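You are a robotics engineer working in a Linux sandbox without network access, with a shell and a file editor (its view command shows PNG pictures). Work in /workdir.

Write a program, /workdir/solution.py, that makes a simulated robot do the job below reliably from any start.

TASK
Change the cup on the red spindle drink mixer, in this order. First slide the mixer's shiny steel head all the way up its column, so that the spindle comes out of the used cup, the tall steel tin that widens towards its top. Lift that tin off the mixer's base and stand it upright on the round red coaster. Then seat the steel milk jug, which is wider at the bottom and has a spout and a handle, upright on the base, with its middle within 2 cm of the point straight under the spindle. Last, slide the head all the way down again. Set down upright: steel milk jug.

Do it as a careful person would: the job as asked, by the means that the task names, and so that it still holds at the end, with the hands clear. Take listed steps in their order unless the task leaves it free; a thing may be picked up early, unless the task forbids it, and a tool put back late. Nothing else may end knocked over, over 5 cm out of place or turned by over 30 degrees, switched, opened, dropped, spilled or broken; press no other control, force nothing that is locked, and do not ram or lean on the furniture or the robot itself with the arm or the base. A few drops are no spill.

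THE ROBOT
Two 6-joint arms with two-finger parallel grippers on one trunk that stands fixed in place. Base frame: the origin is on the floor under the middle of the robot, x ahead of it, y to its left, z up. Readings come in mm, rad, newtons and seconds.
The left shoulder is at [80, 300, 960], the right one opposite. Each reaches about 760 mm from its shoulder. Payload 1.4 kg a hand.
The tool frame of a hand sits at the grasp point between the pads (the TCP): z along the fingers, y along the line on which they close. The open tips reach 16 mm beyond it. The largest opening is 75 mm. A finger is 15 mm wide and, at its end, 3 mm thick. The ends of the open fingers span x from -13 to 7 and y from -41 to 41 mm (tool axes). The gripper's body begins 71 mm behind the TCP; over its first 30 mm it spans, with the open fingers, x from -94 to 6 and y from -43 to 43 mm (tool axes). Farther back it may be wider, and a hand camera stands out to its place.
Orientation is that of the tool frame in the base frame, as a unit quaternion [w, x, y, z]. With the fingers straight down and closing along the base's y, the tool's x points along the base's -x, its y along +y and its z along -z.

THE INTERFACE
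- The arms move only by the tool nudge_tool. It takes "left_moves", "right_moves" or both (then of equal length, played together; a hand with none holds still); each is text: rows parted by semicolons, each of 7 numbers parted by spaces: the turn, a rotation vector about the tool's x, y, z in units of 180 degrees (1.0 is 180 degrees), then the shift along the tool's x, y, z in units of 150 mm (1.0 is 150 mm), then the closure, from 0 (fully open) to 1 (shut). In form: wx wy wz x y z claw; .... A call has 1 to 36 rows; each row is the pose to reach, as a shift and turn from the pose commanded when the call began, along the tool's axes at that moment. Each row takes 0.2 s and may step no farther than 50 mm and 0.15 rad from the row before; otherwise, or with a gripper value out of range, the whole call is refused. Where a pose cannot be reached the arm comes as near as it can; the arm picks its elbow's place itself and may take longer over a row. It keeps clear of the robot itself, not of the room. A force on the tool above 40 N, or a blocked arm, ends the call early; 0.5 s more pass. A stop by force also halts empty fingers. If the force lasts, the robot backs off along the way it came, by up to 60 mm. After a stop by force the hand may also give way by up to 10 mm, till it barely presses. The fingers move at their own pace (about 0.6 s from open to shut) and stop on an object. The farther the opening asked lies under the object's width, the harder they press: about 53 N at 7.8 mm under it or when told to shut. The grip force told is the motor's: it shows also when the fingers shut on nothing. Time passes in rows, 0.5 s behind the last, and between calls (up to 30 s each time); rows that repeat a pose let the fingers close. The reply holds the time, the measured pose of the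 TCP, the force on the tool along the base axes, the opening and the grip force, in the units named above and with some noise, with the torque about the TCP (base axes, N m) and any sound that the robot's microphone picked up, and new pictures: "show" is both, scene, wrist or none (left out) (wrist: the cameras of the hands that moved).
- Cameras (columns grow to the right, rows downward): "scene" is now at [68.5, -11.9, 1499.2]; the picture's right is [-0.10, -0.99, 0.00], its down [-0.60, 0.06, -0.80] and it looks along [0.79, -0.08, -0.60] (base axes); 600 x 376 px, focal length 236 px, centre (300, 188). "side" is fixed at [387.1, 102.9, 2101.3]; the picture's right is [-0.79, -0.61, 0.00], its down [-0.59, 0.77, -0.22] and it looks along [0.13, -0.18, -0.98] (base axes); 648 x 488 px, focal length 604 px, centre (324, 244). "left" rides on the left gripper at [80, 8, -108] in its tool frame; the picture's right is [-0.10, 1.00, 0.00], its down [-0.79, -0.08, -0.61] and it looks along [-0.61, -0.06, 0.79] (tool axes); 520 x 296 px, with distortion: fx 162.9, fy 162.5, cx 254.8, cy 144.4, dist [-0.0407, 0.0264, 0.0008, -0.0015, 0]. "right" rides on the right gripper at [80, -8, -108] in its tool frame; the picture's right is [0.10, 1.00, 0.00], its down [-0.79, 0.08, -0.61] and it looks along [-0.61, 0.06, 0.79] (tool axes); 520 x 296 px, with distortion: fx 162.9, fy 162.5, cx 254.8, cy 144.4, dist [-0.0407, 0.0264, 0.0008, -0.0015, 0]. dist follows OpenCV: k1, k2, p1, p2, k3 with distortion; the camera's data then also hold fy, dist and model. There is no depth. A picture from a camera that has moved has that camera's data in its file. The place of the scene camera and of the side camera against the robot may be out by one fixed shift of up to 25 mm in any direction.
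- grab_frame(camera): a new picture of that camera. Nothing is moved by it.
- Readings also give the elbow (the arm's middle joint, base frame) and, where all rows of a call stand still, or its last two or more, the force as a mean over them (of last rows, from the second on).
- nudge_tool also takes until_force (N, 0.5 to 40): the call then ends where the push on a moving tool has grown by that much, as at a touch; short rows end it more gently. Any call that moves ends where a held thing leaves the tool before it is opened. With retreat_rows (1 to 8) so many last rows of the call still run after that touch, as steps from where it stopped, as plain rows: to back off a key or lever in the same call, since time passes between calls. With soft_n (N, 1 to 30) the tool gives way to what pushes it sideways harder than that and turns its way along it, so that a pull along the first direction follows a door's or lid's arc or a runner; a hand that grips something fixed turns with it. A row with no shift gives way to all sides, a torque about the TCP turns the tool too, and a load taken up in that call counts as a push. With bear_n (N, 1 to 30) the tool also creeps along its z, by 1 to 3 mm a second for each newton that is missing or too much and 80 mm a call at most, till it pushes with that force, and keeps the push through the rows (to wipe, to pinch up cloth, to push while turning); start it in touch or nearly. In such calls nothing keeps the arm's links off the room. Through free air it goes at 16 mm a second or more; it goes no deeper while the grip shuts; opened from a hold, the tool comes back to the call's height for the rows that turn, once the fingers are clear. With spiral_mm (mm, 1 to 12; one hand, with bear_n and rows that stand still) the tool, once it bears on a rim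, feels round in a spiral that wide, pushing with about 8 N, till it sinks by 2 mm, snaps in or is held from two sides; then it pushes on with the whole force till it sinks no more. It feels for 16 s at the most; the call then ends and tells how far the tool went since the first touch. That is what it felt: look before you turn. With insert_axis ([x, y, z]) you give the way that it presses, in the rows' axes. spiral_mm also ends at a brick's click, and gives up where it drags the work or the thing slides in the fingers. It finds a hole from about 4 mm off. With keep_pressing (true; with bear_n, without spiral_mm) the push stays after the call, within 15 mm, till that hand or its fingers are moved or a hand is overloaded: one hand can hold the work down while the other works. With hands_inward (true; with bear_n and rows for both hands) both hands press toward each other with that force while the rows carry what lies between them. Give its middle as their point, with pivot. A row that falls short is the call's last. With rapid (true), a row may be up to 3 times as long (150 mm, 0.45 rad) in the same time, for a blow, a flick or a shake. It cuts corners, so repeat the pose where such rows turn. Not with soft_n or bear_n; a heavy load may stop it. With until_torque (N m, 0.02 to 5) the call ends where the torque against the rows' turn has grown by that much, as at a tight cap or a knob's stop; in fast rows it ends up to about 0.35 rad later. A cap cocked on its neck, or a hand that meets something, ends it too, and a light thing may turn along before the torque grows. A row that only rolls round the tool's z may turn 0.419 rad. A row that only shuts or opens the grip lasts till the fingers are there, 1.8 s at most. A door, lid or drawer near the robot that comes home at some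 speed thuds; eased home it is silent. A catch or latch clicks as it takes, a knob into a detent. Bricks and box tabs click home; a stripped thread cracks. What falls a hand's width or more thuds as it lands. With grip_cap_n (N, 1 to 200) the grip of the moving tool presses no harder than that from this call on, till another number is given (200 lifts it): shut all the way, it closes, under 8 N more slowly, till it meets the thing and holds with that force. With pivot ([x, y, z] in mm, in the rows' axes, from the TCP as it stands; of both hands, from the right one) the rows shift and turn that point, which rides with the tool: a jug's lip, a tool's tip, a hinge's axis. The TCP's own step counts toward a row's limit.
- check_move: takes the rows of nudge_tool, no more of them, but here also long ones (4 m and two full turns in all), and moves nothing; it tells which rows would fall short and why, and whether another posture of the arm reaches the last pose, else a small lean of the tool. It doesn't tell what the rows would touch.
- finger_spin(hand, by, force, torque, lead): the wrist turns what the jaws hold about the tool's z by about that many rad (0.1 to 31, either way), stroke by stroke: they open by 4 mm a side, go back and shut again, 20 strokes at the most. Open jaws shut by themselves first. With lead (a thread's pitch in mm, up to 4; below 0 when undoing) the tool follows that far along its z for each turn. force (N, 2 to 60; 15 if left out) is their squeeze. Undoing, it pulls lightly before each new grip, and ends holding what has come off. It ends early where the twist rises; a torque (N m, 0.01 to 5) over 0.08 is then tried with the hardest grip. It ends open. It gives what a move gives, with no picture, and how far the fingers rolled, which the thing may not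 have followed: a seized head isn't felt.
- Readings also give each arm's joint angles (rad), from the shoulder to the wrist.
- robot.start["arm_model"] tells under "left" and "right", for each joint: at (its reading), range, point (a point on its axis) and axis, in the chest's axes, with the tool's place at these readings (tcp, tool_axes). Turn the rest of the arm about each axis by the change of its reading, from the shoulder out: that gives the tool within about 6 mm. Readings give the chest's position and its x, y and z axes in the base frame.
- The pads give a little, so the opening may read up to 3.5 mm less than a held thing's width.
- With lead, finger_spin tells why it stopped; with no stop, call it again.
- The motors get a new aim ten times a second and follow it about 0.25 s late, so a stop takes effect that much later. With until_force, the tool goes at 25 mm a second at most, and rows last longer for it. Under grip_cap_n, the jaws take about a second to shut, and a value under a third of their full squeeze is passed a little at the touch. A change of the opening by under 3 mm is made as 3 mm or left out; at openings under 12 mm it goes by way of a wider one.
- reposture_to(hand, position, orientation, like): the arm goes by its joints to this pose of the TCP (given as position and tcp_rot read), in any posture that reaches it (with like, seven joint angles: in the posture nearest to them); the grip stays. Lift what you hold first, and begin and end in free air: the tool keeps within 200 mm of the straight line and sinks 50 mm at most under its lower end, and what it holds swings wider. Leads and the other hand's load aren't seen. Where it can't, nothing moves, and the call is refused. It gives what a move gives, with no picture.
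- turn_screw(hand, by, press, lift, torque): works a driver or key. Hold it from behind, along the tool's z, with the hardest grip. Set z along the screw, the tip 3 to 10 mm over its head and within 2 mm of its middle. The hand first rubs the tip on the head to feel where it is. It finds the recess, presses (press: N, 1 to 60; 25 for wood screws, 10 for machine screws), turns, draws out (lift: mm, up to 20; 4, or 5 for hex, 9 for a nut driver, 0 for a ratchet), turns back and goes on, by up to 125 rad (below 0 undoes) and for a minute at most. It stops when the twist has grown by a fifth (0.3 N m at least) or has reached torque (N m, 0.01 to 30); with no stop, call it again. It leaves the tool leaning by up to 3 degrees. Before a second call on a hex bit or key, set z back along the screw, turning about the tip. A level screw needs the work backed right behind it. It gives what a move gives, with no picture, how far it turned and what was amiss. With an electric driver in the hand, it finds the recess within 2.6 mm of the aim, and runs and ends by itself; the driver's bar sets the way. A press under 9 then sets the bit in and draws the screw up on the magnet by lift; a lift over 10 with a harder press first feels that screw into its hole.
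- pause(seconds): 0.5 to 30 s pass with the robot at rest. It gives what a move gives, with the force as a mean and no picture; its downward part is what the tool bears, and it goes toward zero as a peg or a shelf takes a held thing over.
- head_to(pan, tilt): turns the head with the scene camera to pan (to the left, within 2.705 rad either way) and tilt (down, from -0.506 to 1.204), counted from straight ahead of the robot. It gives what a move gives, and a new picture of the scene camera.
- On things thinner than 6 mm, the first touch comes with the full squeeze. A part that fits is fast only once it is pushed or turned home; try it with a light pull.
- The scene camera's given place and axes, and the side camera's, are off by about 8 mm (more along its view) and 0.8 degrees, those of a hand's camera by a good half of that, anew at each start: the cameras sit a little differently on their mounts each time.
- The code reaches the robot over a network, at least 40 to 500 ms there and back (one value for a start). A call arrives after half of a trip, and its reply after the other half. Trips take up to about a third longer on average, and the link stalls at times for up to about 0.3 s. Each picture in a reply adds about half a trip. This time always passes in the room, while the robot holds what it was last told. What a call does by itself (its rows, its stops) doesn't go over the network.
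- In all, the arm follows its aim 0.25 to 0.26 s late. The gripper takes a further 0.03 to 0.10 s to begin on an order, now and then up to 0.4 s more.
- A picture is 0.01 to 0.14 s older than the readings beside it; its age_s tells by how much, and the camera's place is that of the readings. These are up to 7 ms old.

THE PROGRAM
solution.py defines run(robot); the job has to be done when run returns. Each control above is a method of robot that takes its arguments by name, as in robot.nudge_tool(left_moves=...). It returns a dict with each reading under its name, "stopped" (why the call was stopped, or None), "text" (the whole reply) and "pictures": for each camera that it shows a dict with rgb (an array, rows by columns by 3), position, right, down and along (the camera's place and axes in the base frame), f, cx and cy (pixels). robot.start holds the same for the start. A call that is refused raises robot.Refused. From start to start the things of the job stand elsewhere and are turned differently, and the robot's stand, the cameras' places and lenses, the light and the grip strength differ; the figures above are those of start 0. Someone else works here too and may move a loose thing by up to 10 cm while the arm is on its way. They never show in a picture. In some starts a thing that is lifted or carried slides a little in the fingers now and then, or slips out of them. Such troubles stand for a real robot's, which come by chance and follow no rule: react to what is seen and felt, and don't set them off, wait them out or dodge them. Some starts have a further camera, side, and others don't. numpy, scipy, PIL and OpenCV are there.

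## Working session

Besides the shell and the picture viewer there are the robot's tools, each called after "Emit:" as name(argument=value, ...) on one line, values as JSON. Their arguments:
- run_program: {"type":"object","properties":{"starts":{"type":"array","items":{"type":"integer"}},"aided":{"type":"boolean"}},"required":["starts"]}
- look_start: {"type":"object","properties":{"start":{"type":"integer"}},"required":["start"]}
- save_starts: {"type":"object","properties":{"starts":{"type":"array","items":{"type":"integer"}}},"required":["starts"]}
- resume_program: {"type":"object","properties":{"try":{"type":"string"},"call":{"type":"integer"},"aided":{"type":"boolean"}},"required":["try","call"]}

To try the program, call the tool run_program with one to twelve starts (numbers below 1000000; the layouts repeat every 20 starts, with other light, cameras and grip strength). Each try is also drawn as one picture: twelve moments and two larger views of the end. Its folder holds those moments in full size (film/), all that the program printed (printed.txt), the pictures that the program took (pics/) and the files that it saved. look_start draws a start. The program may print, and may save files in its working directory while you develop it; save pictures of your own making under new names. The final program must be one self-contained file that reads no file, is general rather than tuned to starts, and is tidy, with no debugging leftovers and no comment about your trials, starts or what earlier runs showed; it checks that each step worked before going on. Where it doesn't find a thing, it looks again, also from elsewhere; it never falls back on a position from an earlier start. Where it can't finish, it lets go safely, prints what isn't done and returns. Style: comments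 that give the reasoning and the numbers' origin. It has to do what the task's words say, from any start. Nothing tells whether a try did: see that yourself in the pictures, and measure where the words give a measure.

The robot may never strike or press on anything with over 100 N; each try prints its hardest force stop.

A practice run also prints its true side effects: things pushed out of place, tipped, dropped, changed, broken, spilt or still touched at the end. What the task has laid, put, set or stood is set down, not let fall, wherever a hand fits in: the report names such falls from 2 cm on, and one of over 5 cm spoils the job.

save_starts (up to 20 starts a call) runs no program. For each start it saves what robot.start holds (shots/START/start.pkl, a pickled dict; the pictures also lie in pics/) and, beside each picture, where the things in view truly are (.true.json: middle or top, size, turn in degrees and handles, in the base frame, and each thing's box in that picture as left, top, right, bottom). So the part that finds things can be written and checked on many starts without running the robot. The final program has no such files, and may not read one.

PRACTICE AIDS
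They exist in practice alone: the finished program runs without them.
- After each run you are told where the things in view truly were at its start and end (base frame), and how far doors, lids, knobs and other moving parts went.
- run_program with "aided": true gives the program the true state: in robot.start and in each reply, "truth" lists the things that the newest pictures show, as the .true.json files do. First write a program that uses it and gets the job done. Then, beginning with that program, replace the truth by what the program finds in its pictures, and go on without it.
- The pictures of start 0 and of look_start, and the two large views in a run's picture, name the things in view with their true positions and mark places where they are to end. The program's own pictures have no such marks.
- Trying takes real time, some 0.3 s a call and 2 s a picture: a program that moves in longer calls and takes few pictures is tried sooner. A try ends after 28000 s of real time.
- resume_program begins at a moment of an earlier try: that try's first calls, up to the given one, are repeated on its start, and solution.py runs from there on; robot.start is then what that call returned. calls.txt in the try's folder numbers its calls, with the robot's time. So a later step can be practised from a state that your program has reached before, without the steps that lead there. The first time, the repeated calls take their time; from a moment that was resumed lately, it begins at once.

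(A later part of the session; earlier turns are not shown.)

```bash
cd /workdir; cat src/60_plan.py
```

```text
class Grasp:
    """A hold on a vessel. Offset and axes give the tool against its foot while the hand points straight ahead.

    Each kind tells the jaws' OPENING on the way to it, the least and most
    that they read while it HOLDS, and the RISKS of its pitches: how readily
    each lets go. Its entry and exit are ways back and up from the hold.
    """

    # The shut hand, as faces (normal in tool axes with y unsigned, distance): the tips,
    # under side and top, the fingers' slanting backs and sides, and the body's sides.
    FACES = np.array([(0, 0, 1, 16), (1, 0, 0, 7), (-1, 0, 0, 94),
                      (-0.73, 0, 0.68, 20), (0, 0.96, 0.29, 7.5), (0, 1, 0, 35)])

    def __init__(self, arm, vessel, pitch):
        self.arm, self.vessel, self.pitch = arm, vessel, pitch
        self.risk = self.RISKS[pitch]
        self.cost = 900 * (self.risk - 1)  # like all costs, in mm of way
        self.axes = attitude(0, pitch)
        self.handle = None

    def pose(self, foot, yaw):
        turned = spin(yaw)
        return foot + turned @ self.offset, turned @ self.axes

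    def foot(self):
        """Where the vessel's foot is by the hand's pose, and the hand's yaw."""
        place, axes = self.arm.pose()
        turned = axes @ self.axes.T
        return place - turned @ self.offset, bearing(turned[:, 0])

    def handle_cost(self, handle):
        """For the vessel's handle at an angle from the hand's yaw."""
        return np.zeros(np.shape(handle))

    def settling(self, opening):
        """By how much the opening may change as the vessel is lifted."""
        return 1.0

    def hanging(self, hangs):
        """The foot's shift and the vessel's axes for each hang: a shift, a lean aside and ahead, and a yaw."""
        lean = turn(np.radians(hangs[:, 3:] * (1, 1, 0)))
        return self.offset + hangs[:, :3] - lean @ self.offset, lean @ spin(hangs[:, 5])

    def placed(self, hangs):
        """For each hang: the vessel's foot and axes on the bench, by the hand's pose."""
        shift, axes = self.hanging(hangs)
        place, tool = self.arm.pose()
        turned = tool @ self.axes.T
        return place + (shift - self.offset) @ turned.T, turned @ axes

    def holding(self, hang):
        """This grasp as it is with the vessel hanging so; its height then goes by the foot's low edge."""
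        (shift,), (axes,) = self.hanging(hang[None])
        held = copy.copy(self)
        held.offset = self.offset - shift + self.vessel.foot * flat(axes[:, 2]) * UP
        held.handle = hang[5] if self.vessel is JUG else None
        return held

    def aim(self, goal, yaw):
        """Where the foot is to stand: the jug's two middles go to either side of the spindle."""
        return goal - (0 * heading(yaw) if self.handle is None else Jug.MIDDLE / 2 * heading(yaw + self.handle))

    def parts(self, back=0.0, up=0.0):
        """The hand's low parts as balls against the vessel's foot: its camera, stalk and fingers."""
        balls = [((80, 8 * self.arm.side, -108), 26), ((40, 0, -120), 26)]
        for y in (-self.HOLDS[0] / 2, self.HOLDS[0] / 2):
            balls += [((-15, y, -55), 30), ((-5, y, 0), 15)]
        return [(self.offset + np.array([-back, 0, up]) + self.axes @ c - r * UP, r) for c, r in balls]

    def spindle_cost(self, bench, feet, yaws, opening):
        """Grows as the hand nears the raised spindle. The faces overstate the fingers by about 5 mm,
        and the soft arm gives way to a brush of 12 more."""
        place, axes = self.pose(feet, yaws)
        points, radii = bench.overhead()
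        near = flat(place - points[0]) < 200
        local = (points - place[near, None]) @ axes[near]
        local[..., 1] = np.abs(local[..., 1]) - opening / 2
        outside = (local @ self.FACES[:, :3].T - self.FACES[:, 3]).max(-1)
        between = np.minimum(-local[..., 1], local[..., 2] + 65)  # the room between the fingers ends at the body
        gap = np.full(len(feet), np.inf)
        gap[near] = (np.maximum(outside, between) - radii).min(-1)
        return np.where(gap > -17, np.maximum(6 - gap, 0) ** 2 / 10, np.inf)


class Pinch(Grasp):
    """On the tin's rim, since the tin is too wide for the jaws where the hand can get at it.

    The fingers point along the wall, on its left (side 1) or right (-1), one inside and one outside.
    """

    OPENING = 28.0
    HOLDS = 1, 18  # flat pads on the round wall read 2 to 14 mm; empty, under 1
    RISKS = {45: 1.0, 35: 1.05, 30: 1.1, 25: 1.3, 20: 2.0, 17: 4.0}  # shallow ones reach farther, but hold less wall
    SETTLES = 4, 2.5, 4, 2, 5, 0  # the spread of its hang

    def __init__(self, arm, side, pitch):
        super().__init__(arm, TIN, pitch)
        self.cost += 60 * (side != arm.side)
        # A flat finger can lie along as much of the round wall as bulges by 4.6 mm; the steeper, the deeper it gets.
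        slope = np.tan(np.radians(pitch))
        depth = min(np.sqrt(8 * 4.6 * TIN.rim) * slope, 26)
        self.axes = turn([-side * np.arctan2(TIN.rim - TIN.foot, TIN.height), 0, 0]) @ self.axes
        # The pads press on a triangle of wall. Its middle, a third of the way back from the tip,
        # has to lie where the wall runs along the fingers, or they squeeze the tin away.
        tip = np.array([depth / slope / 3, side * (TIN.radius(TIN.height - depth / 2) - 4), TIN.height - depth])
        self.offset = tip - self.axes @ np.array([5.0, 0.0, 16.0])
        self.entry, self.exit = (22, depth + 10), (22, depth + 12)

    def settling(self, opening):
        """The tin turns a little between the pads, till the wall lies flattest."""
        return 0.4 * opening


class Clasp(Grasp):
    """Round the jug's neck, which is 4 mm narrower than the open jaws. It hangs upright so."""

    OPENING = Arm.WIDEST
    HOLDS = 62, 74
    RISKS = {20: 1.0, 30: 1.05, 12: 1.1}
    SETTLES = 4, 1.5, 4, 1.5, 2, 8
    DEPTH = 19.0  # under the rim, where the cone is 71 mm wide

    def __init__(self, arm, pitch):
        super().__init__(arm, JUG, pitch)
        # The pads' lower edge, 7 mm under the TCP, crosses the jug's widest line 20 mm behind the tips.
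        self.offset = np.array([2.0, 0, JUG.height - self.DEPTH + 7])
        # The fingers come along themselves, as a brush then only nudges the jug between them;
        # they leave upwards, where it is narrower.
        self.entry, self.exit = 58 * self.axes[::2, 2] * (1, -1), (4, self.DEPTH + 8)

    def handle_cost(self, handle):
        """The handle has to point along the fingers, either way, or it meets their tips."""
        apart = np.abs(wrap(2 * np.asarray(handle, float)) / 2)
        return np.where(apart <= 42, apart ** 2 / 10 + 500 * (apart > 35), np.inf)


def grasps(arm, vessel):
    if vessel is JUG:
        return [Clasp(arm, pitch) for pitch in Clasp.RISKS]
    return [Pinch(arm, side, pitch) for side in (1, -1) for pitch in Pinch.RISKS]


class Ways:
    """Where a grasp can take its vessel: a lattice of places on the counter and yaws of the hand.

    The vessel is carried low, so that it stays upright if it slips: each
    state has the least lift that clears what stands there, and lift costs.
    """

    STEP = 15  # half the tin's foot radius, so a step can't drag it over
    YAWS = np.arange(-60, 61, 10)
    MARGIN = 18  # the arm's lag, and the doubt in where things stand
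    HOVER = 10  # half the fingers' depth: after a slip it still stands between them

    def __init__(self, grasp, bench, spare):
        self.grasp, self.bench = grasp, bench
        vessel, relief, seat = grasp.vessel, bench.relief(without=grasp.vessel), bench.place[MIXER]
        xs, ys = (np.arange(low + (at - low) % self.STEP, high, self.STEP)
                  for low, high, at in ((380, 790, seat[0]), (-450, 460, seat[1])))
        self.shape = len(xs), len(ys), len(self.YAWS)
        states = grid(xs, ys, self.YAWS)
        self.feet, self.yaws = states * (1, 1, 0) + COUNTER * UP, states[:, 2]
        turned = spin(self.yaws)

        def needed(parts, margin=self.MARGIN):
            tops = [relief.highest(self.feet + turned @ low, r + margin) for low, r in parts]
            return np.max([np.where(top > 0, top - low[2], -np.inf) for top, (low, _) in zip(tops, parts)], 0)

        parts = [(z * UP, max(vessel.radius(z), vessel.radius(z + 45))) for z in (0, 45, 90)]
        if grasp.handle is not None:
            parts.append((63 * heading(grasp.handle) + 30 * UP, 12))
        hand, body = needed(grasp.parts()), needed(parts)
        under = flat(self.feet - seat) < vessel.reach + Head.AGITATOR + self.MARGIN + 1.5 * self.STEP
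        # Under the spindle nothing can be lifted over. So that a vessel which stands close
        # to the column can be drawn away from it, the margin gives way there, at a cost.
        cost = np.zeros(len(states))
        for margin in (6, -6, -18):
            tight = under & (body > BASE_HEIGHT)
            body, cost = np.where(tight, needed(parts, margin), body), cost + 20 * tight
        self.lift = np.maximum(np.maximum(hand, body), 0) + self.HOVER
        lifted = self.feet + self.lift[:, None] * UP
        # 10 mm more leave room for the command, which leads by the load.
        slack = grasp.arm.slack(*grasp.pose(lifted + 10 * UP, self.yaws)) - spare
        low = self.lift <= BASE_HEIGHT + self.HOVER
        self.open = (slack > 0) & (low | ~under)
        self.firm = bench.firm(vessel, self.feet[::len(self.YAWS)]).repeat(len(self.YAWS))
        self.firm &= low & relief.on_counter(self.feet, vessel.foot + 5)
        on_base = self.firm & bench.over_base(self.feet) & (cost == 0)
        # Where it could fall far or on an edge, a good hold counts the more.
        cost += 1 + (self.lift - self.HOVER - on_base * BASE_HEIGHT) / 5 * grasp.risk ** 3
        cost += grasp.spindle_cost(bench, lifted, self.yaws, np.mean(grasp.HOLDS))
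        cost += relief.highest(self.feet, vessel.reach + 2 * self.MARGIN) > self.lift
        cost += 60 * ~relief.on_counter(self.feet, vessel.foot + 5)
        self.open &= np.isfinite(cost)
        cost *= grasp.risk

        # At an end of the way the hand has to come and go. A cramped place is a last resort.
        cramped, barred = (needed(grasp.parts() + grasp.parts(60, 30), margin) > -5 for margin in (self.MARGIN, 8))
        self.awkward = 0.1 * (self.yaws - bearing(self.feet - grasp.arm.shoulder)) ** 2 + 5000 * cramped
        self.awkward += 30 * np.clip(15 - slack, 0, 15)  # the vessel may come to stand that far from its aim
        self.hand_fits = self.open & ~barred
        clear = (body < 0) & (relief.highest(self.feet, vessel.foot + 2 * self.MARGIN) == 0)  # the foot may swing out
        self.may_stand = self.hand_fits & (clear | on_base) & relief.on_counter(self.feet, vessel.foot + 15)

        index = np.arange(len(states)).reshape(self.shape)
        padded = np.pad(np.where(self.open.reshape(self.shape), index, -1), 1, constant_values=-1)
        starts, ends, costs = [], [], []
        for step in grid(*[(-1, 0, 1)] * 3).astype(int):
            end = padded[tuple(slice(1 + s, 1 + s + n) for s, n in zip(step, self.shape))].ravel()
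            start = np.flatnonzero(self.open & (end >= 0) & step.any())
            starts.append(start)
            ends.append(end[start])
            costs.append(np.linalg.norm(step * (self.STEP, self.STEP, 10)) * (cost[start] + cost[end[start]]) / 2)
        self.edges = [np.concatenate(part) for part in (costs, starts, ends)]

    def ends(self, places):
        """The states in which the hand can come and go at a place (or one for each yaw), and what that costs."""
        yaws = self.YAWS.astype(float)
        places = np.broadcast_to(places, (len(yaws), 3))
        states = np.argmin(flat(self.feet - places[:, None]), 1) + np.arange(len(yaws))
        cost = self.awkward[states] + 50 * self.grasp.spindle_cost(self.bench, places, yaws, self.grasp.OPENING)
        fits = self.hand_fits[states] & np.isfinite(cost)
        return states[fits], cost[fits]

    def nearest(self, place, yaw, among=True, within=2 * STEP):
        """The open state next to a pose, or None if that is too far away."""
        off = np.where(self.open & among, np.hypot(flat(self.feet - place), self.yaws - yaw), np.inf)
        return np.argmin(off) if off.min() < within else None

    def costs(self, starts, before=0.0):
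        """For each state: the least cost from any start, with what was spent before it; and the state before."""
        n = len(self.feet)  # one more node, from which all starts are reached
        entries = np.broadcast_to(before + 1, len(starts)), np.full(len(starts), n), starts
        costs, *nodes = map(np.concatenate, zip(self.edges, entries))
        graph = coo_matrix((costs, nodes), shape=(n + 1, n + 1))
        costs, previous = dijkstra(graph, indices=n, return_predecessors=True)
        return costs[:n], previous

    def path(self, start, end):
        """From one (foot, yaw) to over another, with its corners rounded."""
        first, last = self.nearest(*start), self.nearest(*end)
        if first is None or last is None:
            raise Trouble("an end of the way is out of reach")
        states, previous = [last], self.costs([first])[1]
        while states[0] != first:
            if previous[states[0]] < 0:
                raise Trouble("the way is barred")
            states.insert(0, previous[states[0]])
        states = [first, *states[1:-1], last]
        way = np.column_stack([self.feet[states], self.yaws[states]])
        way[[0, -1]] = np.r_[start], np.r_[end]
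        way[1:-1] = (way[:-2] + 2 * way[1:-1] + way[2:]) / 4
        # It rises a step early, and sinks as soon as the margin allows.
        lifts = np.pad(self.lift[states], 1, mode="edge")
        way[:, 2] = COUNTER + np.max([lifts[:-2] - BASE_HEIGHT, lifts[1:-1], lifts[2:]], 0)
        return [(state[:3], state[3]) for state in way]


class Plan:
    """The best next carry of a vessel: a grasp, the hand's yaw at both ends, and a stop.

    Where no arm can do it well in one, the vessel is stood at a stop or two and taken anew; stop is None if
    this carry ends at the goal. Aside, the jug goes to a stop as far back as may be, out of the tin's way.
    An arm that is ready before the vessel is preferred.
    """

    STOP = 1500  # the cost of one more grasp
    BACK = 30  # this far before the spindle, the jug's handle still clears the back of the counter

    def __init__(self, arms, bench, vessel, aside=False, ready=None):
        self.arms, self.bench, self.vessel, self.aside, self.ready = arms, bench, vessel, aside, ready
        self.place, self.goal = bench.place[vessel], bench.place[GOALS[vessel]]
        self.cost, self.grasp = np.inf, None
        # An arm's error shrinks as it straightens, so where need be it is asked for more than it seems to have.
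        for self.spare in (6, -6, -18):
            starts, onward = self.rough()
            for guess, *start in sorted(starts, key=lambda start: start[0]):
                if guess <= self.cost + 300:
                    self.work_out(*start, onward)
            if self.grasp is not None:
                return

    def stop_cost(self, ways, rest, aside):
        """For each state: what it costs to stand the vessel there, with the rest of its way."""
        forward = np.maximum(self.goal[0] - self.BACK - ways.feet[:, 0], 0)
        return np.where(ways.may_stand, ways.awkward + rest + aside * 60 * forward, np.inf)

    def rough(self):
        """With the handle taking no room: the starts, each with a guess at its cost, and what
        the rest costs from a stop at each place, for each direction of the handle."""
        bench = self.bench.supposing(TIN, self.bench.place[COASTER]) if self.aside else self.bench
        choices = [Ways(grasp, bench, self.spare) for arm in self.arms for grasp in grasps(arm, self.vessel)]
        handles, yaws = np.arange(0, 360, 10), len(Ways.YAWS)
        onward = np.full((len(choices[0].feet) // yaws, len(handles)), np.inf)
        for aside in (False, self.aside):  # in one carry, then in two
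            rest, starts = onward.min(1).repeat(yaws), []
            for ways in choices:
                grasp, after = ways.grasp, self.stop_cost(ways, rest, aside)
                if not aside:
                    ends, cost = ways.ends(self.goal)
                    after[ends] = cost
                ends = np.flatnonzero(np.isfinite(after))
                to_go = ways.costs(ends, after[ends])[0] + grasp.cost
                cost = self.stop_cost(ways, to_go + self.STOP, False).reshape(-1, yaws, 1)
                onward = np.minimum(onward, (cost + grasp.handle_cost(handles - Ways.YAWS[:, None])).min(1))
                for start, first in zip(*ways.ends(self.place)):
                    first += grasp.handle_cost(bench.yaw[self.vessel] - ways.yaws[start])
                    first += self.STOP / 3 * (self.ready not in (None, grasp.arm))
                    if np.isfinite(first):
                        starts.append((first + to_go[start], first + grasp.cost, ways, ways.yaws[start]))
        return starts, onward

    def work_out(self, first, ways, yaw, onward):
        """Take up the best carry from one start, if it is better than that so far."""
        grasp, handle = ways.grasp, wrap(self.bench.yaw[self.vessel] - yaw)
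        if self.vessel is JUG:
            ways = Ways(grasp.holding(np.r_[np.zeros(5), handle]), self.bench, self.spare)
        start = ways.nearest(self.place, yaw)
        if start is None or not ways.hand_fits[start]:
            return
        spent = ways.costs([start], first)[0]
        turned = np.round((handle + ways.yaws) / 10).astype(int) % onward.shape[1]
        after = self.stop_cost(ways, onward[np.arange(len(spent)) // len(Ways.YAWS), turned], self.aside)
        ends, cost = ways.ends(ways.grasp.aim(self.goal, Ways.YAWS))
        if not self.aside:
            after[ends] = cost
        end = np.argmin(spent + after)
        if spent[end] + after[end] < self.cost:
            self.cost, self.spent = spent[end] + after[end], spent[end]
            self.grasp, self.yaw, self.end_yaw = grasp, yaw, ways.yaws[end]
            self.stop = self.bench.grounded(self.vessel, ways.feet[end]) if self.aside or end not in ends else None


def plan_carry(arms, bench, vessel):
    """The next carry towards a vessel's goal. The jug is set back first where
    that lowers the tin's way by more than it costs: lifted over it, a slip would tip the tin."""
    plan, jug = Plan(arms, bench, vessel), bench.place[JUG]
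    if vessel is TIN and not bench.over_base(jug) and bench.from_seat(jug)[0] < -Plan.BACK - 10:
        aside = Plan(arms, bench, JUG, aside=True)
        if aside.grasp is not None:
            cleared = bench.supposing(JUG, aside.stop, aside.end_yaw - aside.yaw)
            # Most of that carry lies on the jug's own way, so as a rule only its grasp counts.
            if max(aside.spent, Plan.STOP / 2) + Plan(arms, cleared, TIN).cost < plan.cost:
                return aside
    return plan
```

```bash
cd /workdir; cat src/10_base.py src/40_arm.py; cat dev/e_drop.py dev/log.py
```

```text
"""Changes the cup on the drink mixer: head up, tin onto the coaster, jug under the spindle, head down.

Things are found by fitting their outlines to the edges in a picture. Before
each step the head's camera surveys the bench. The working hand's camera then
sets that arm right, as the soft arms' readings are out by 2 cm or so. Vessels
are carried just over what they pass, in short steps, so that one that slips
lands upright; where no arm reaches both ends of the way, the vessel is stood
down between them and taken anew. After any trouble, what is held is set down
and the job goes on from a fresh survey.

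Lengths are in mm and forces in N; yaws and pitches are in degrees, rotation
vectors and joint angles in rad. A pose is (place, axes) in the base frame.
"""

import copy

import cv2
import numpy as np
from scipy.optimize import least_squares
from scipy.sparse import coo_matrix
from scipy.sparse.csgraph import dijkstra
from scipy.spatial.transform import Rotation

UP = np.array([0.0, 0.0, 1.0])


def unit(v):
    v = np.asarray(v, float)
    return v / np.linalg.norm(v, axis=-1, keepdims=True)


def turn(rotvec):
    return Rotation.from_rotvec(rotvec).as_matrix()


def turn_between(a, b):
    """Rotation vector (base axes) that takes orientation a to b."""
    return Rotation.from_matrix(b @ a.T).as_rotvec()


def heading(degrees):
    """Level unit vector, counted from straight ahead to the left."""
    a = np.radians(degrees)
    return np.stack([np.cos(a), np.sin(a), 0 * a], -1)


def spin(degrees):
    """Rotation about the plumb line; for an array of angles, one each."""
    return turn(np.radians(degrees)[..., None] * UP)


def flat(v):
    """Level length of a vector."""
    return np.hypot(v[..., 0], v[..., 1])


def bearing(v):
    return np.degrees(np.arctan2(v[..., 1], v[..., 0]))


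def wrap(degrees):
    return (degrees + 180) % 360 - 180


def attitude(yaw, pitch, roll=0.0):
    """Tool axes for fingers that point along yaw and pitch degrees down.

    With no roll they close level and the hand's camera hangs underneath.
    """
    z = np.cos(np.radians(pitch)) * heading(yaw) - np.sin(np.radians(pitch)) * UP
    y = heading(yaw + 90)
    return np.column_stack([np.cross(y, z), y, z]) @ turn(UP * np.radians(roll))


def grid(*axes):
    """All combinations of the given values, one a row."""
    return np.stack(np.meshgrid(*axes, indexing="ij"), -1).reshape(-1, len(axes)).astype(float)


def span(half, step):
    n = int(round(half / step))
    return np.arange(-n, n + 1) * float(step)



class Trouble(Exception):
    """A step did not work; the text says what was seen or felt."""


class Link:
    """The robot's controls, and the newest readings that came back."""

    def __init__(self, robot):
        self.robot = robot
        self.readings = dict(robot.start)

    def call(self, control, **arguments):
        try:
            reply = getattr(self.robot, control)(**arguments)
        except self.robot.Refused as refusal:
            raise Trouble(f"{control} was refused: {refusal}") from None
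        self.readings.update(reply)
        return reply

    def picture(self, camera):
        return self.robot.grab_frame(camera=camera)["pictures"][camera]


class Chain:
    """Kinematics of one arm, in the poses that its readings give."""

    JOINTS = [0, 1, 3, 4, 5, 6]  # the third reading belongs to no joint
    STIFFNESS = np.array([80, 80, 80, 10, 10, 10]) * 1000.0  # N mm/rad, from lag against load
    FRICTION = np.array([3, 11, 7, 4, 4, 4]) / 1000  # rad, by which each trails its command

    def __init__(self, model, chest):
        self.rest = np.array(model["at"])[self.JOINTS]
        self.low, self.high = np.array(model["range"])[self.JOINTS].T
        self.points = np.array(model["point"])[self.JOINTS] + chest
        self.axes = unit(np.array(model["axis"])[self.JOINTS])
        self.tcp = np.array(model["tcp"]) + chest
        self.tool = Rotation.from_matrix(np.array(model["tool_axes"]).T).as_matrix()

    def forward(self, q):
        """Place and axes of the tool, and the Jacobian (shift above turn)."""
        rot, shift, points, axes = np.eye(3), np.zeros(3), [], []
        for point, axis, joint in zip(self.points, self.axes, turn(self.axes * (q - self.rest)[:, None])):
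            points.append(rot @ point + shift)
            axes.append(rot @ axis)
            shift = shift + rot @ (point - joint @ point)
            rot = rot @ joint
        tcp = rot @ self.tcp + shift
        return tcp, rot @ self.tool, np.vstack([np.cross(axes, tcp - points).T, np.transpose(axes)])

    def inverse(self, place, axes, q):
        """Joint angles near q for a pose, and by how many mm they miss it."""
        weights = np.array([1, 1, 1, 200, 200, 200])  # a turn counts as at a lever of 200 mm
        for _ in range(40):
            tcp, tool, jacobian = self.forward(q)
            miss = np.r_[place - tcp, turn_between(tool, axes)] * weights
            if np.linalg.norm(miss) < 0.1:
                break
            jacobian = jacobian * weights[:, None]
            step = np.linalg.solve(jacobian.T @ jacobian + 100 * np.eye(6), jacobian.T @ miss)
            q = np.clip(q + step * min(1, 0.3 / (np.abs(step).max() + 1e-9)), self.low, self.high)
        return q, float(np.linalg.norm(miss))

    def leading(self, place, axes, force, q):
        """The command under which the soft joints rest at this pose and give this force."""
        if not np.any(force):
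            return place, axes
        q, _ = self.inverse(place, axes, q)
        tcp, tool, jacobian = self.forward(q)
        ahead, turned, _ = self.forward(q + jacobian[:3].T @ force / self.STIFFNESS)
        return place + ahead - tcp, turned @ tool.T @ axes


class Arm:
    """One arm. It takes and gives poses as the bench has them: the readings, set right by its camera.

    The readings are out by up to 6 degrees, taken as a bend at the wrist,
    and by a shift. Both change with the posture, so each look renews them.
    """

    WRIST = np.array([-44.0, 0.0, -240.0])  # the wrist's pitch joint in tool axes
    STRETCH = 516.0  # upper arm and forearm
    WIDEST = 75.0  # the jaws' largest opening
    CRUISE = 1110.0  # at this height the fingers pass 40 mm over the tin on the base

    def __init__(self, link, name):
        self.link, self.name = link, name
        self.side = 1 if name == "left" else -1
        self.chain = Chain(link.readings["arm_model"][name], np.array(link.readings["chest position"]))
        self.shoulder = self.chain.points[0]
        self.parking = np.array([300.0, 380 * self.side, self.CRUISE])
        self.bend, self.shift = np.zeros(3), np.zeros(3)
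        self.mounts = []  # each picture's word on where the camera sits
        self.sighted = False
        self.command = self.read()
        self.trim = np.zeros(6)  # the shift and turn by which the command leads, to make up for the lag
        self.going = np.zeros(6)  # the way that each joint last turned
        self.claw = 0.0
        self.load = 0.0

    def reading(self, what):
        return self.link.readings[f"{self.name}_{what}"]

    def joints(self):
        return np.array(self.reading("joint angles"))[Chain.JOINTS]

    def read(self):
        w, *xyz = self.reading("tcp_rot")
        return np.array(self.reading("position"), float), Rotation.from_quat([*xyz, w]).as_matrix()

    def swing(self, wrist):
        """The arm's own axes: the base's, turned with the shoulder."""
        return spin(bearing(wrist - self.shoulder))

    def bent(self, place, axes, sign):
        wrist = place + axes @ self.WRIST
        axes = turn(sign * self.swing(wrist) @ self.bend) @ axes
        return wrist - axes @ self.WRIST, axes

    def pose(self):
        place, axes = self.bent(*self.read(), 1)
        return place - self.shift, axes

    def as_read(self, place, axes):
        return self.bent(place + self.shift, axes, -1)

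    def extension(self, place, axes):
        """For poses as read: from the shoulder's joint to the wrist's, and the wrist's turn aside and down (degrees).

        The lengths and the forearm's crank of 14 degrees are those of the arm model.
        """
        knuckle = place + axes @ np.array([-44.0, 0.0, -166.0]) - self.shoulder
        across = unit(np.cross(UP, knuckle))
        aside = (axes[..., 2] * across).sum(-1, keepdims=True)
        link = unit(axes[..., 2] - aside * across)
        wrist = knuckle - 74 * link - 20 * np.cross(across, UP) - 41 * UP
        down = np.arctan2((np.cross(wrist, link) * across).sum(-1), (wrist * link).sum(-1))
        down -= np.arccos(np.minimum(np.linalg.norm(wrist, axis=-1) / self.STRETCH, 1))
        return wrist, np.degrees(np.arcsin(aside[..., 0])), np.degrees(down) - 14

    def slack(self, place, axes):
        """For poses (any number): the mm of reach to spare, or -inf where the wrist is near an end of its range."""
        wrist, aside, down = self.extension(*self.as_read(place, axes))
        return np.where((np.abs(aside) < 40) & (down < 78), self.STRETCH - np.linalg.norm(wrist, axis=-1), -np.inf)

    def reaches(self, place, axes):
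        return self.slack(place, axes) > 12

    def play(self, commands):
        """One call through these commanded poses."""
        place, axes = self.command
        rows = []
        for p, a in commands:
            # A row out of reach would end the call and leave the commanded pose unknown.
            wrist = self.extension(p, a)[0]
            p = p - max(np.linalg.norm(wrist) - self.STRETCH + 3, 0) * unit(wrist)
            rows.append(np.r_[axes.T @ turn_between(axes, a) / np.pi, axes.T @ (p - place) / 150, self.claw])
        text = ";".join(" ".join(f"{v:.5f}" for v in row) for row in rows)
        before = self.joints()
        reply = self.link.call("nudge_tool", **{f"{self.name}_moves": text})
        turned = self.joints() - before
        self.command, self.going = (p, a), np.where(np.abs(turned) > 0.0015, np.sign(turned), self.going)
        if reply["stopped"] or "out of reach" in reply["text"]:
            self.command, self.trim = self.read(), np.zeros(6)
            raise Trouble(f"the {self.name} arm was stopped: {reply['stopped'] or 'out of reach'}")

    def aim(self, place, axes):
        """The command for a pose, allowing for the load and the lag last seen."""
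        place, axes = self.chain.leading(*self.as_read(place, axes), self.load * UP, self.joints())
        return place + self.trim[:3], turn(self.trim[3:]) @ axes

    def glide(self, commands, speed, start=None):
        """Straight on from command to command at a speed in mm/s, then a row at rest; start is a row before them."""
        rows, (p0, a0) = ([start], start) if start else ([], self.command)
        for p1, a1 in commands:
            w = turn_between(a0, a1)
            # A row takes 0.2 s; turns go at 1 rad for each 300 mm.
            n = int(max(np.linalg.norm(p1 - p0), 300 * np.linalg.norm(w)) / (0.2 * speed)) + 1
            rows += [(p0 + f * (p1 - p0), turn(f * w) @ a0) for f in np.arange(1, n + 1) / n]
            p0, a0 = p1, a1
        rows.append((p0, a0))
        for k in range(0, len(rows), 36):
            self.play(rows[k:k + 36])

    def miss(self, place, axes):
        """The shift and turn from the hand to a pose."""
        now = self.pose()
        return np.r_[place - now[0], turn_between(now[1], axes)]

    def inch(self, place, axes):
        """A short step that keeps to its line: a joint that has to turn back is first led across its friction."""
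        jacobian = self.chain.forward(self.joints())[2]
        change = np.linalg.lstsq(jacobian, self.miss(place, axes), rcond=None)[0]
        going = np.where(np.abs(change) > 0.004, np.sign(change), self.going)
        across = jacobian @ (Chain.FRICTION * (going - self.going))
        self.trim = self.trim + across
        self.glide([self.aim(place, axes)], 40, (self.command[0] + across[:3], turn(across[3:]) @ self.command[1]))
        miss, self.going = self.miss(place, axes), going
        self.trim = self.trim + 0.7 * miss  # the rest is chance
        if np.linalg.norm(miss[:3]) > 20 or np.linalg.norm(self.trim[:3]) > 50:
            raise Trouble(f"the {self.name} hand is held up")

    def move(self, *poses, speed=160, within=None):
        """Go through poses; with within (mm), take up the joints' lag at the last."""
        self.glide([self.aim(*pose) for pose in poses], speed)
        if within is None:
            return
        for tries_left in range(4, -1, -1):
            miss = self.miss(*poses[-1])
            off = np.linalg.norm(miss[:3])
            # Friction leaves the hand up to 25 mm off; what a few trims don't mend is an obstacle.
            if off > within + (8, 12, 16, 24, 32)[tries_left]:
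                raise Trouble(f"the {self.name} hand is held up {off:.0f} mm from its aim")
            if not tries_left or (off < within and np.linalg.norm(miss[3:]) < 0.02):
                return
            limit = np.array([25, 25, 25, 0.1, 0.1, 0.1])
            self.trim = np.clip(self.trim + miss, -limit, limit)
            self.glide([self.aim(*poses[-1])], 60)

    def travel(self, *poses, **options):
        """A long move; the lag of the last one says nothing about it."""
        self.trim = np.zeros(6)
        self.move(*poses, **options)

    def park(self):
        """Beside the trunk, out of the head's view."""
        self.spread(self.WIDEST)
        self.travel((self.parking, attitude(20 * self.side, 55)))

    def face(self, place, yaw):
        """A look at a place from before and above, as near as shows the mixer's whole base."""
        # Where the wrist can't turn so far aside, the look is taken more along the arm.
        for back, yaw in grid(range(170, 330, 10), np.linspace(yaw, bearing(place - self.shoulder), 5)):
            pose = (place - back * heading(yaw)) * (1, 1, 0) + self.CRUISE * UP, attitude(yaw, 50)
            if self.reaches(*pose):
                break
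        self.spread(self.WIDEST)
        self.travel(pose)
        return self.look()

    def relax(self):
        """Command the pose that the hand has, so that it presses on nothing."""
        self.load, self.trim = 0.0, np.zeros(6)
        self.glide([self.read()], 100)

    def spread(self, opening):
        """The fingers go to this opening with the next move."""
        self.claw = max(1 - opening / self.WIDEST, 0)

    def grip(self, opening):
        """Open or shut at rest; gives the opening that results."""
        self.spread(opening)
        try:
            self.play([self.command] * 4)
        except Trouble:
            # A thing that settles between the pads can be taken for one that has left them.
            self.play([self.command] * 4)
        return self.reading("opening")

    def look(self, holding=None):
        """A picture from the hand. The room's plumb and level edges in it tell the hand's bend.

        Holding gives points round a held thing, in tool axes, whose edges must not count in that.
        """
        view = View(self.link.picture(self.name))
        place, axes = self.read()
        if self.claw == 0:
            # The camera sits up to 15 mm from its given place; the fingers in its picture tell where.
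            mount, score = search(lambda x, blur: FINGERS.fit(view, place - x @ axes.T, axes, blur),
                                  grid(span(12, 2), span(10, 2), span(16, 2)), (1, 1, 1), blur=1, starts=3)
            if score > 0.4:  # they score about 0.7
                self.mounts.append(mount)
        if self.mounts:
            view.eye = view.eye + axes @ np.median(self.mounts, 0)
        # The hand hides part of its own picture: two wedge fingers and the body behind them.
        gap = self.reading("opening") / 2
        parts = [grid((-94, 8), (-55, 55), (-130, -60))]
        for side in (-1, 1):
            parts.append(np.vstack([grid((-13, 7), (side * gap, side * (gap + 3)), (16,)),
                                    grid((-88, 7), (side * gap, side * (gap + 28)), (-60,))]))
        view = view.without(*[place + part @ axes.T for part in parts])
        room = view if holding is None else view.without(place + holding @ axes.T)
        wrist = place + axes @ self.WRIST
        swing = self.swing(wrist)
        found = room.room_turn(-(self.bend + np.radians(grid(*[span(6, 2)] * 3))) @ swing.T)
        if found is not None and np.linalg.norm(found) < np.radians(12):
            self.bend = -swing.T @ found
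        bend = turn(swing @ self.bend)
        view.eye, view.axes = wrist + bend @ (view.eye - wrist) - self.shift, view.axes @ bend.T
        return view

    def correct(self, view, shift):
        """Things showed this far from where the bench has them: that is the arm's own error."""
        self.shift, self.sighted = self.shift + shift, True
        view.eye = view.eye - shift

    def hulls(self):
        """Points round the shut hand, its camera's stalk, the wrist and the forearm."""
        place, axes = self.pose()
        cube, body = grid(*[(-45, 45)] * 3), grid((-94, 10), (-45, 45), (-71, -130))
        fingers = np.vstack([grid((-13, 7), (-8, 8), (16,)), body])
        stalk = grid((0, 100), 8 * self.side + np.array([-12, 12]), (-100, -130))
        wrist = np.vstack([body, self.WRIST + cube])
        forearm = np.vstack([place + axes @ self.WRIST + cube, self.reading("elbow") + cube])
        return [place + part @ axes.T for part in (fingers, stalk, wrist)] + [forearm]


# practice only: let a vessel go over the base's edge once, to try the recovery
_step2=Carry.step; _DROP={}
def step2(s,foot,yaw,give=1.0):
    if not _DROP:
        rng=np.random.default_rng(int(abs(s.arm.joints()).sum()*1e4))
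        _DROP.update({JUG:rng.uniform(12,46),TIN:rng.uniform(0,20) if rng.random()<TIN_SHARE else None})
    _step2(s,foot,yaw,give)
    gap=flat(s.bench.off_base(s.bench.place[s.vessel])); g=_DROP[s.vessel]
    if g is not None and give==1.0 and foot[2]>COUNTER+25 and ((0<gap<g) if s.vessel is JUG else (g<gap<33)):
        _DROP[s.vessel]=None
        s.arm.grip(min(s.opening+6,75)); s.arm.grip(0)
        say('!! TEST DROP',s.vessel.name,'gap %.0f'%gap,'op',s.arm.reading('opening'),tv(s.vessel))
        raise Trouble('test drop')
Carry.step=step2
TIN_SHARE=0.6


import pickle, functools, traceback, time as _time
np.set_printoptions(precision=1,suppress=True,linewidth=200)
LOG=[]; TRUTH={}; EV=[]; _F=open('dbg.txt','w'); _J=[]
NAMES={TIN:'mixing tin',JUG:'steel milk jug',COASTER:'cork coaster',MIXER:'drink mixer base'}
def say(*a):
    t=LOG[-1].get('time_s',0) if LOG else 0
    print('%5.1f %3d'%(t,len(LOG)),*a,file=_F,flush=True)
def true(t):
    if t is HEAD: return true(MIXER)+TRUTH.get('mixer head',{}).get('now',np.nan)*UP
    x=TRUTH.get(NAMES[t])
    if x is None: return np.full(3,np.nan)
    if t is MIXER: return np.array(x['top'],float)
    p=np.r_[x['centre'][:2],x['foot_top_z'][1 if t is COASTER else 0]]
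    return p-16*heading(x['yaw']) if t is JUG else p
def tv(v):
    x=TRUTH.get(NAMES[v]); return f"T{true(v)} tilt {x['tilt']} yaw {x['yaw']}" if x else ''
_call=Link.call
def _note(r):
    for t in r.get('truth') or []:
        if t['name'] in TRUTH and t['name'] in ('mixing tin','steel milk jug','cork coaster','drink mixer'):
            d=np.subtract(t['centre'],TRUTH[t['name']]['centre'])
            if np.linalg.norm(d)>6 and not any((r.get(h+'_opening',99)<32 or r.get(h+'_gripper_force',0)>20) and np.linalg.norm(np.subtract(r[h+'_position'],t['centre']))<110 for h in ('left','right')):
                say('!! MOVED',t['name'],d,'yaw',t.get('yaw'),'tilt',t.get('tilt'),'L',np.subtract(r.get('left_position',[0]*3),t['centre'])+d,'R',np.subtract(r.get('right_position',[0]*3),t['centre'])+d)
        TRUTH[t['name']]=t
def call(self,control,**a):
    r=_call(self,control,**a); LOG.append(dict(r,control=control)); _note(r)
    heard=[l for l in r['text'].split('\n') if 'heard' in l]
    if r['stopped'] or heard or control=='reposture_to': say('!! call',control,r['stopped'],heard)
    return r
def pic(self,c):
    r=self.robot.grab_frame(camera=c); LOG.append({**self.readings,**r,'control':'grab'}); _note(r); return r['pictures'][c]
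Link.call=call; Link.picture=pic
def after(cls,name,fn):
    old=getattr(cls,name)
    def new(self,*a,**k):
        try: r=old(self,*a,**k)
        except Trouble as e:
            if not hasattr(e,'told'): say('!! TROUBLE in',name,e); e.told=1
            raise
        fn(self,r,*a,**k); return r
    setattr(cls,name,new)
def keep(kind,view,**k):
    EV.append(dict(k,kind=kind,i=len(LOG),T=dict(TRUTH),v={**view.__dict__,'_fields':{}},place={t.name:p for t,p in _J[0].bench.place.items()},yaw={t.name:p for t,p in _J[0].bench.yaw.items()}))
after(Job,'__init__',lambda s,r,robot:(_J.append(s),_note(robot.start)))
def _survey(s,r):
    b=s.bench; m=b.place[MIXER]-true(MIXER)
    say('SURVEY frame',m,'yaw %.1f'%b.yaw[MIXER],'lift',b.head_lift(),*[f"{t.name} {b.place[t][:2]} e{(b.place[t]-true(t)-m)[:2]}" for t in (TIN,JUG,COASTER)],'jugyaw %.0f'%b.yaw[JUG])
after(Lookout,'survey',_survey)
def _disp(s,r,view,things,doubt):
    say('  disp',[t.name for t in things],r[0],'%.2f'%r[1]); keep('disp',view,things=[t.name for t in things],doubt=doubt,r=r)
after(Bench,'displacement',_disp)
def _find(s,r,view,thing,around=None,radius=0):
    if r[0] is not None and radius not in (12,4):
        known=s.place.get(thing)
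        if radius in (30,45) or (known is not None and flat(r[0]-known)>15 and r[1]>0.2) or known is None:
            say('  find',thing.name,radius,r[0],'%.2f'%r[1],'err',r[0]-true(thing)-s.place[MIXER]+true(MIXER),tv(thing))
    if radius==45: keep('refine',view,thing=thing.name,r=r)
after(Bench,'find',_find)
after(Bench,'see_handle',lambda s,r,v,p:say('  YAW %.0f'%s.yaw[JUG],'margin %.3f'%-s.belief[7:-6].max(),tv(JUG)))
after(Lookout,'align',lambda s,r,arm,view,things,doubt:say('  align',arm.name,'shift',arm.shift,'bend',np.degrees(arm.bend),'true shift',arm.shift+s.bench.place[things[0]]-true(things[0]),'mount',np.median(arm.mounts,0)))
after(Lookout,'watch',lambda s,r,*a:r and say('!! WATCH saw a move',*[f"{t.name} {s.bench.place[t][:2]} {tv(t)}" for t in (TIN,JUG,COASTER)]))
after(Lookout,'refine',lambda *a:0); after(Lookout,'sight',lambda *a:0)
after(Carry,'follow',lambda s,r,*a:say('PLAN',s.vessel.name,s.arm.name,int(np.sign(round(s.grasp.offset[1]))),s.grasp.pitch,s.yaw,s.stop,s.end_yaw,'spare',s.plan.spare,'cost %.0f/%.0f'%(s.plan.spent,s.plan.cost)))
def _st(msg):
    def f(s,r,*a,**k):
        arm=s.arm; foot,yaw=s.held.foot(); m=s.bench.place[MIXER]-true(MIXER)
        say('  '+msg,'foot',foot-m,'op',arm.reading('opening'),'trim',arm.trim[:3],tv(s.vessel))
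    return f
for n in ('hover','let_go','retreat'): after(Carry,n,_st(n))
_step=Carry.step
def step(s,foot,yaw,give=1.0):
    try: _step(s,foot,yaw,give)
    except Trouble as e:
        say('!! TROUBLE in step',e); e.told=1; raise
    finally:
        f=s.held.foot()[0]; m=s.bench.place[MIXER]-true(MIXER)
        say('  step foot',f-m,'op',s.arm.reading('opening'),'miss',foot-f,'trim',s.arm.trim[:3],'go',''.join('-0+'[int(g)+1] for g in s.arm.going),tv(s.vessel))
Carry.step=step
after(Carry,'measure',lambda s,r:say('  HANG',s.hang,'bend',np.degrees(s.arm.bend),'handle %.0f'%(s.held.foot()[1]+s.hang[5]),tv(s.vessel)))
after(Carry,'bring',lambda s,r,sh:say('  AIM',s.target(s.held.foot()[1])-s.bench.place[MIXER]+true(MIXER),'true goal',true(s.goal)))
after(Carry,'take',lambda *a:0)
after(Lookout,'align_held',lambda s,r,arm,v,foot,axes:say('  HELD shift',arm.shift,'was mid',foot[0]+axes[0][:,2]*v.height/2-s.bench.place[MIXER]+true(MIXER),tv(v)))
after(Arm,'grip',lambda s,r,o:say('  grip',o,r,s.reading('gripper_force'),tv(TIN),tv(JUG)))
_look=Arm.look
def look(self,holding=None):
    v=_look(self,holding); keep('look',v,arm=self.name,pose=self.pose(),shift=self.shift,bend=self.bend,held=holding is not None); return v
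Arm.look=look
_play=Arm.play
def play(self,commands):
    try: _play(self,commands)
    finally: LOG[-1]['command']=self.command
    if len(commands)==36 and self.claw==1 and self.load==0:
        h=TRUTH.get('mixer head',{}); say('  stroke z %.1f'%self.read()[0][2],h.get('now'),'mixer',true(MIXER),TRUTH.get('drink mixer',{}).get('tilt'),TRUTH.get('drink mixer',{}).get('yaw'))
Arm.play=play
after(Slide,'run',lambda s,r:say('SLID',s.up,s.bench.head_lift(),TRUTH.get('mixer head',{}).get('now')))
_run=run
def run(robot):
    t=_time.process_time()
    try: _run(robot)
    except Exception: say(traceback.format_exc()); raise
    finally:
        if TRUTH:
            j=np.array(TRUTH[NAMES[JUG]]['centre'])-true(MIXER)
            say('END tin',(true(TIN)-true(COASTER))[:2],'jug axis',(true(JUG)-true(MIXER))[:2],'box',j[:2],'worst %.1f'%max(flat(j),flat(true(JUG)-true(MIXER))),'head',TRUTH['mixer head']['now'],'cpu %.0f'%(_time.process_time()-t))
        pickle.dump([{k:v for k,v in r.items() if k!='pictures' or 'scene' in (v or {})} for r in LOG],open('log.pkl','wb')); pickle.dump(EV,open('ev.pkl','wb'))
```

```bash
cd /workdir; cat src/20_view.py | sed -n 95,131p; cat dev/g3.py | head -40; ls runs | tail -30
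```

```text
        if red:
            e = self.sample(self.red_slopes(blur), pixels)
            score = (score + e[..., 0] * dy - e[..., 1] * dx) / 2
        return score, self.sample(1 - self.hidden, pixels)

    def room_turn(self, guesses):
        """Rotation vector of the room's axes as this camera has them.

        Walls, tiles and furniture are plumb and square, so most straight
        edges run along one of three axes. Gives None unless 150 pixels of
        edge bear the answer out on two axes (two fix a rotation).
        """
        grey = cv2.GaussianBlur(cv2.cvtColor(self.rgb, cv2.COLOR_RGB2GRAY), (0, 0), 0.8)
        lines = cv2.createLineSegmentDetector(scale=1.0).detect(grey)[0]
        if lines is None:
            return None
        a, b = lines[:, 0, :2], lines[:, 0, 2:]
        length = np.linalg.norm(a - b, axis=1)
        keep = (length > 12) & (self.sample(self.hidden, (a + b) / 2) == 0)
        if keep.sum() < 10:
            return None
        a, b, length = self.rays(a[keep]), self.rays(b[keep]), length[keep]
        normal, middle = unit(np.cross(a, b)), unit(a + b)

        def misfit(rotvec):
            room = turn(rotvec)
            return np.abs(normal @ room) / np.sqrt(1.02 - (middle @ room) ** 2)

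        votes = (np.exp(-(misfit(guesses).min(-1) / 0.035) ** 2) * length).sum(-1)
        best = guesses[np.argmax(votes)]
        for width in (0.03, 0.02):
            best = least_squares(lambda w: misfit(w).min(-1) * np.sqrt(length / 20), best,
                                 loss="arctan", f_scale=width).x
        off = misfit(best)
        support = [length[(off.min(1) < 0.025) & (off.argmin(1) == k)].sum() for k in range(3)]
        return best if sorted(support)[1] > 150 else None

from draw import *
g=load('79'); globals().update({k:v for k,v in g.items() if not k.startswith('__')})
def mk(e):
    v=View.__new__(View); v.__dict__.update(e['v']); v._fields={}; return v
TH={t.name:t for t in (TIN,JUG,MIXER,HEAD,COASTER)}
def bench(e):
    b=Bench(); b.place={TH[k]:p for k,p in e['place'].items()}; b.yaw={TH[k]:p for k,p in e['yaw'].items()}; return b
if __name__=='__main__':
  for f in sorted(glob.glob('/workdir/runs/016_*/ev.pkl')):
    for e in pickle.load(open(f,'rb')):
        if e['kind']=='disp' and e['things']==['coaster']:
            r=bench(e).displacement(mk(e),[COASTER],e['doubt']); print(f[-14:-7],e['r'][0],'%.2f'%e['r'][1],'->',r[0]-e['r'][0],'%.2f'%r[1])
028_start69
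028_start85
028_start87
028_start95
028_start97
029_start222
029_start223
029_start224
029_start225
029_start226
029_start227
029_start228
029_start229
029_start230
029_start231
029_start232
029_start233
030_start224
031_start215
031_start216
031_start217
031_start218
031_start219
031_start222
031_start223
031_start228
031_start230
031_start231
031_start232
031_start233
```

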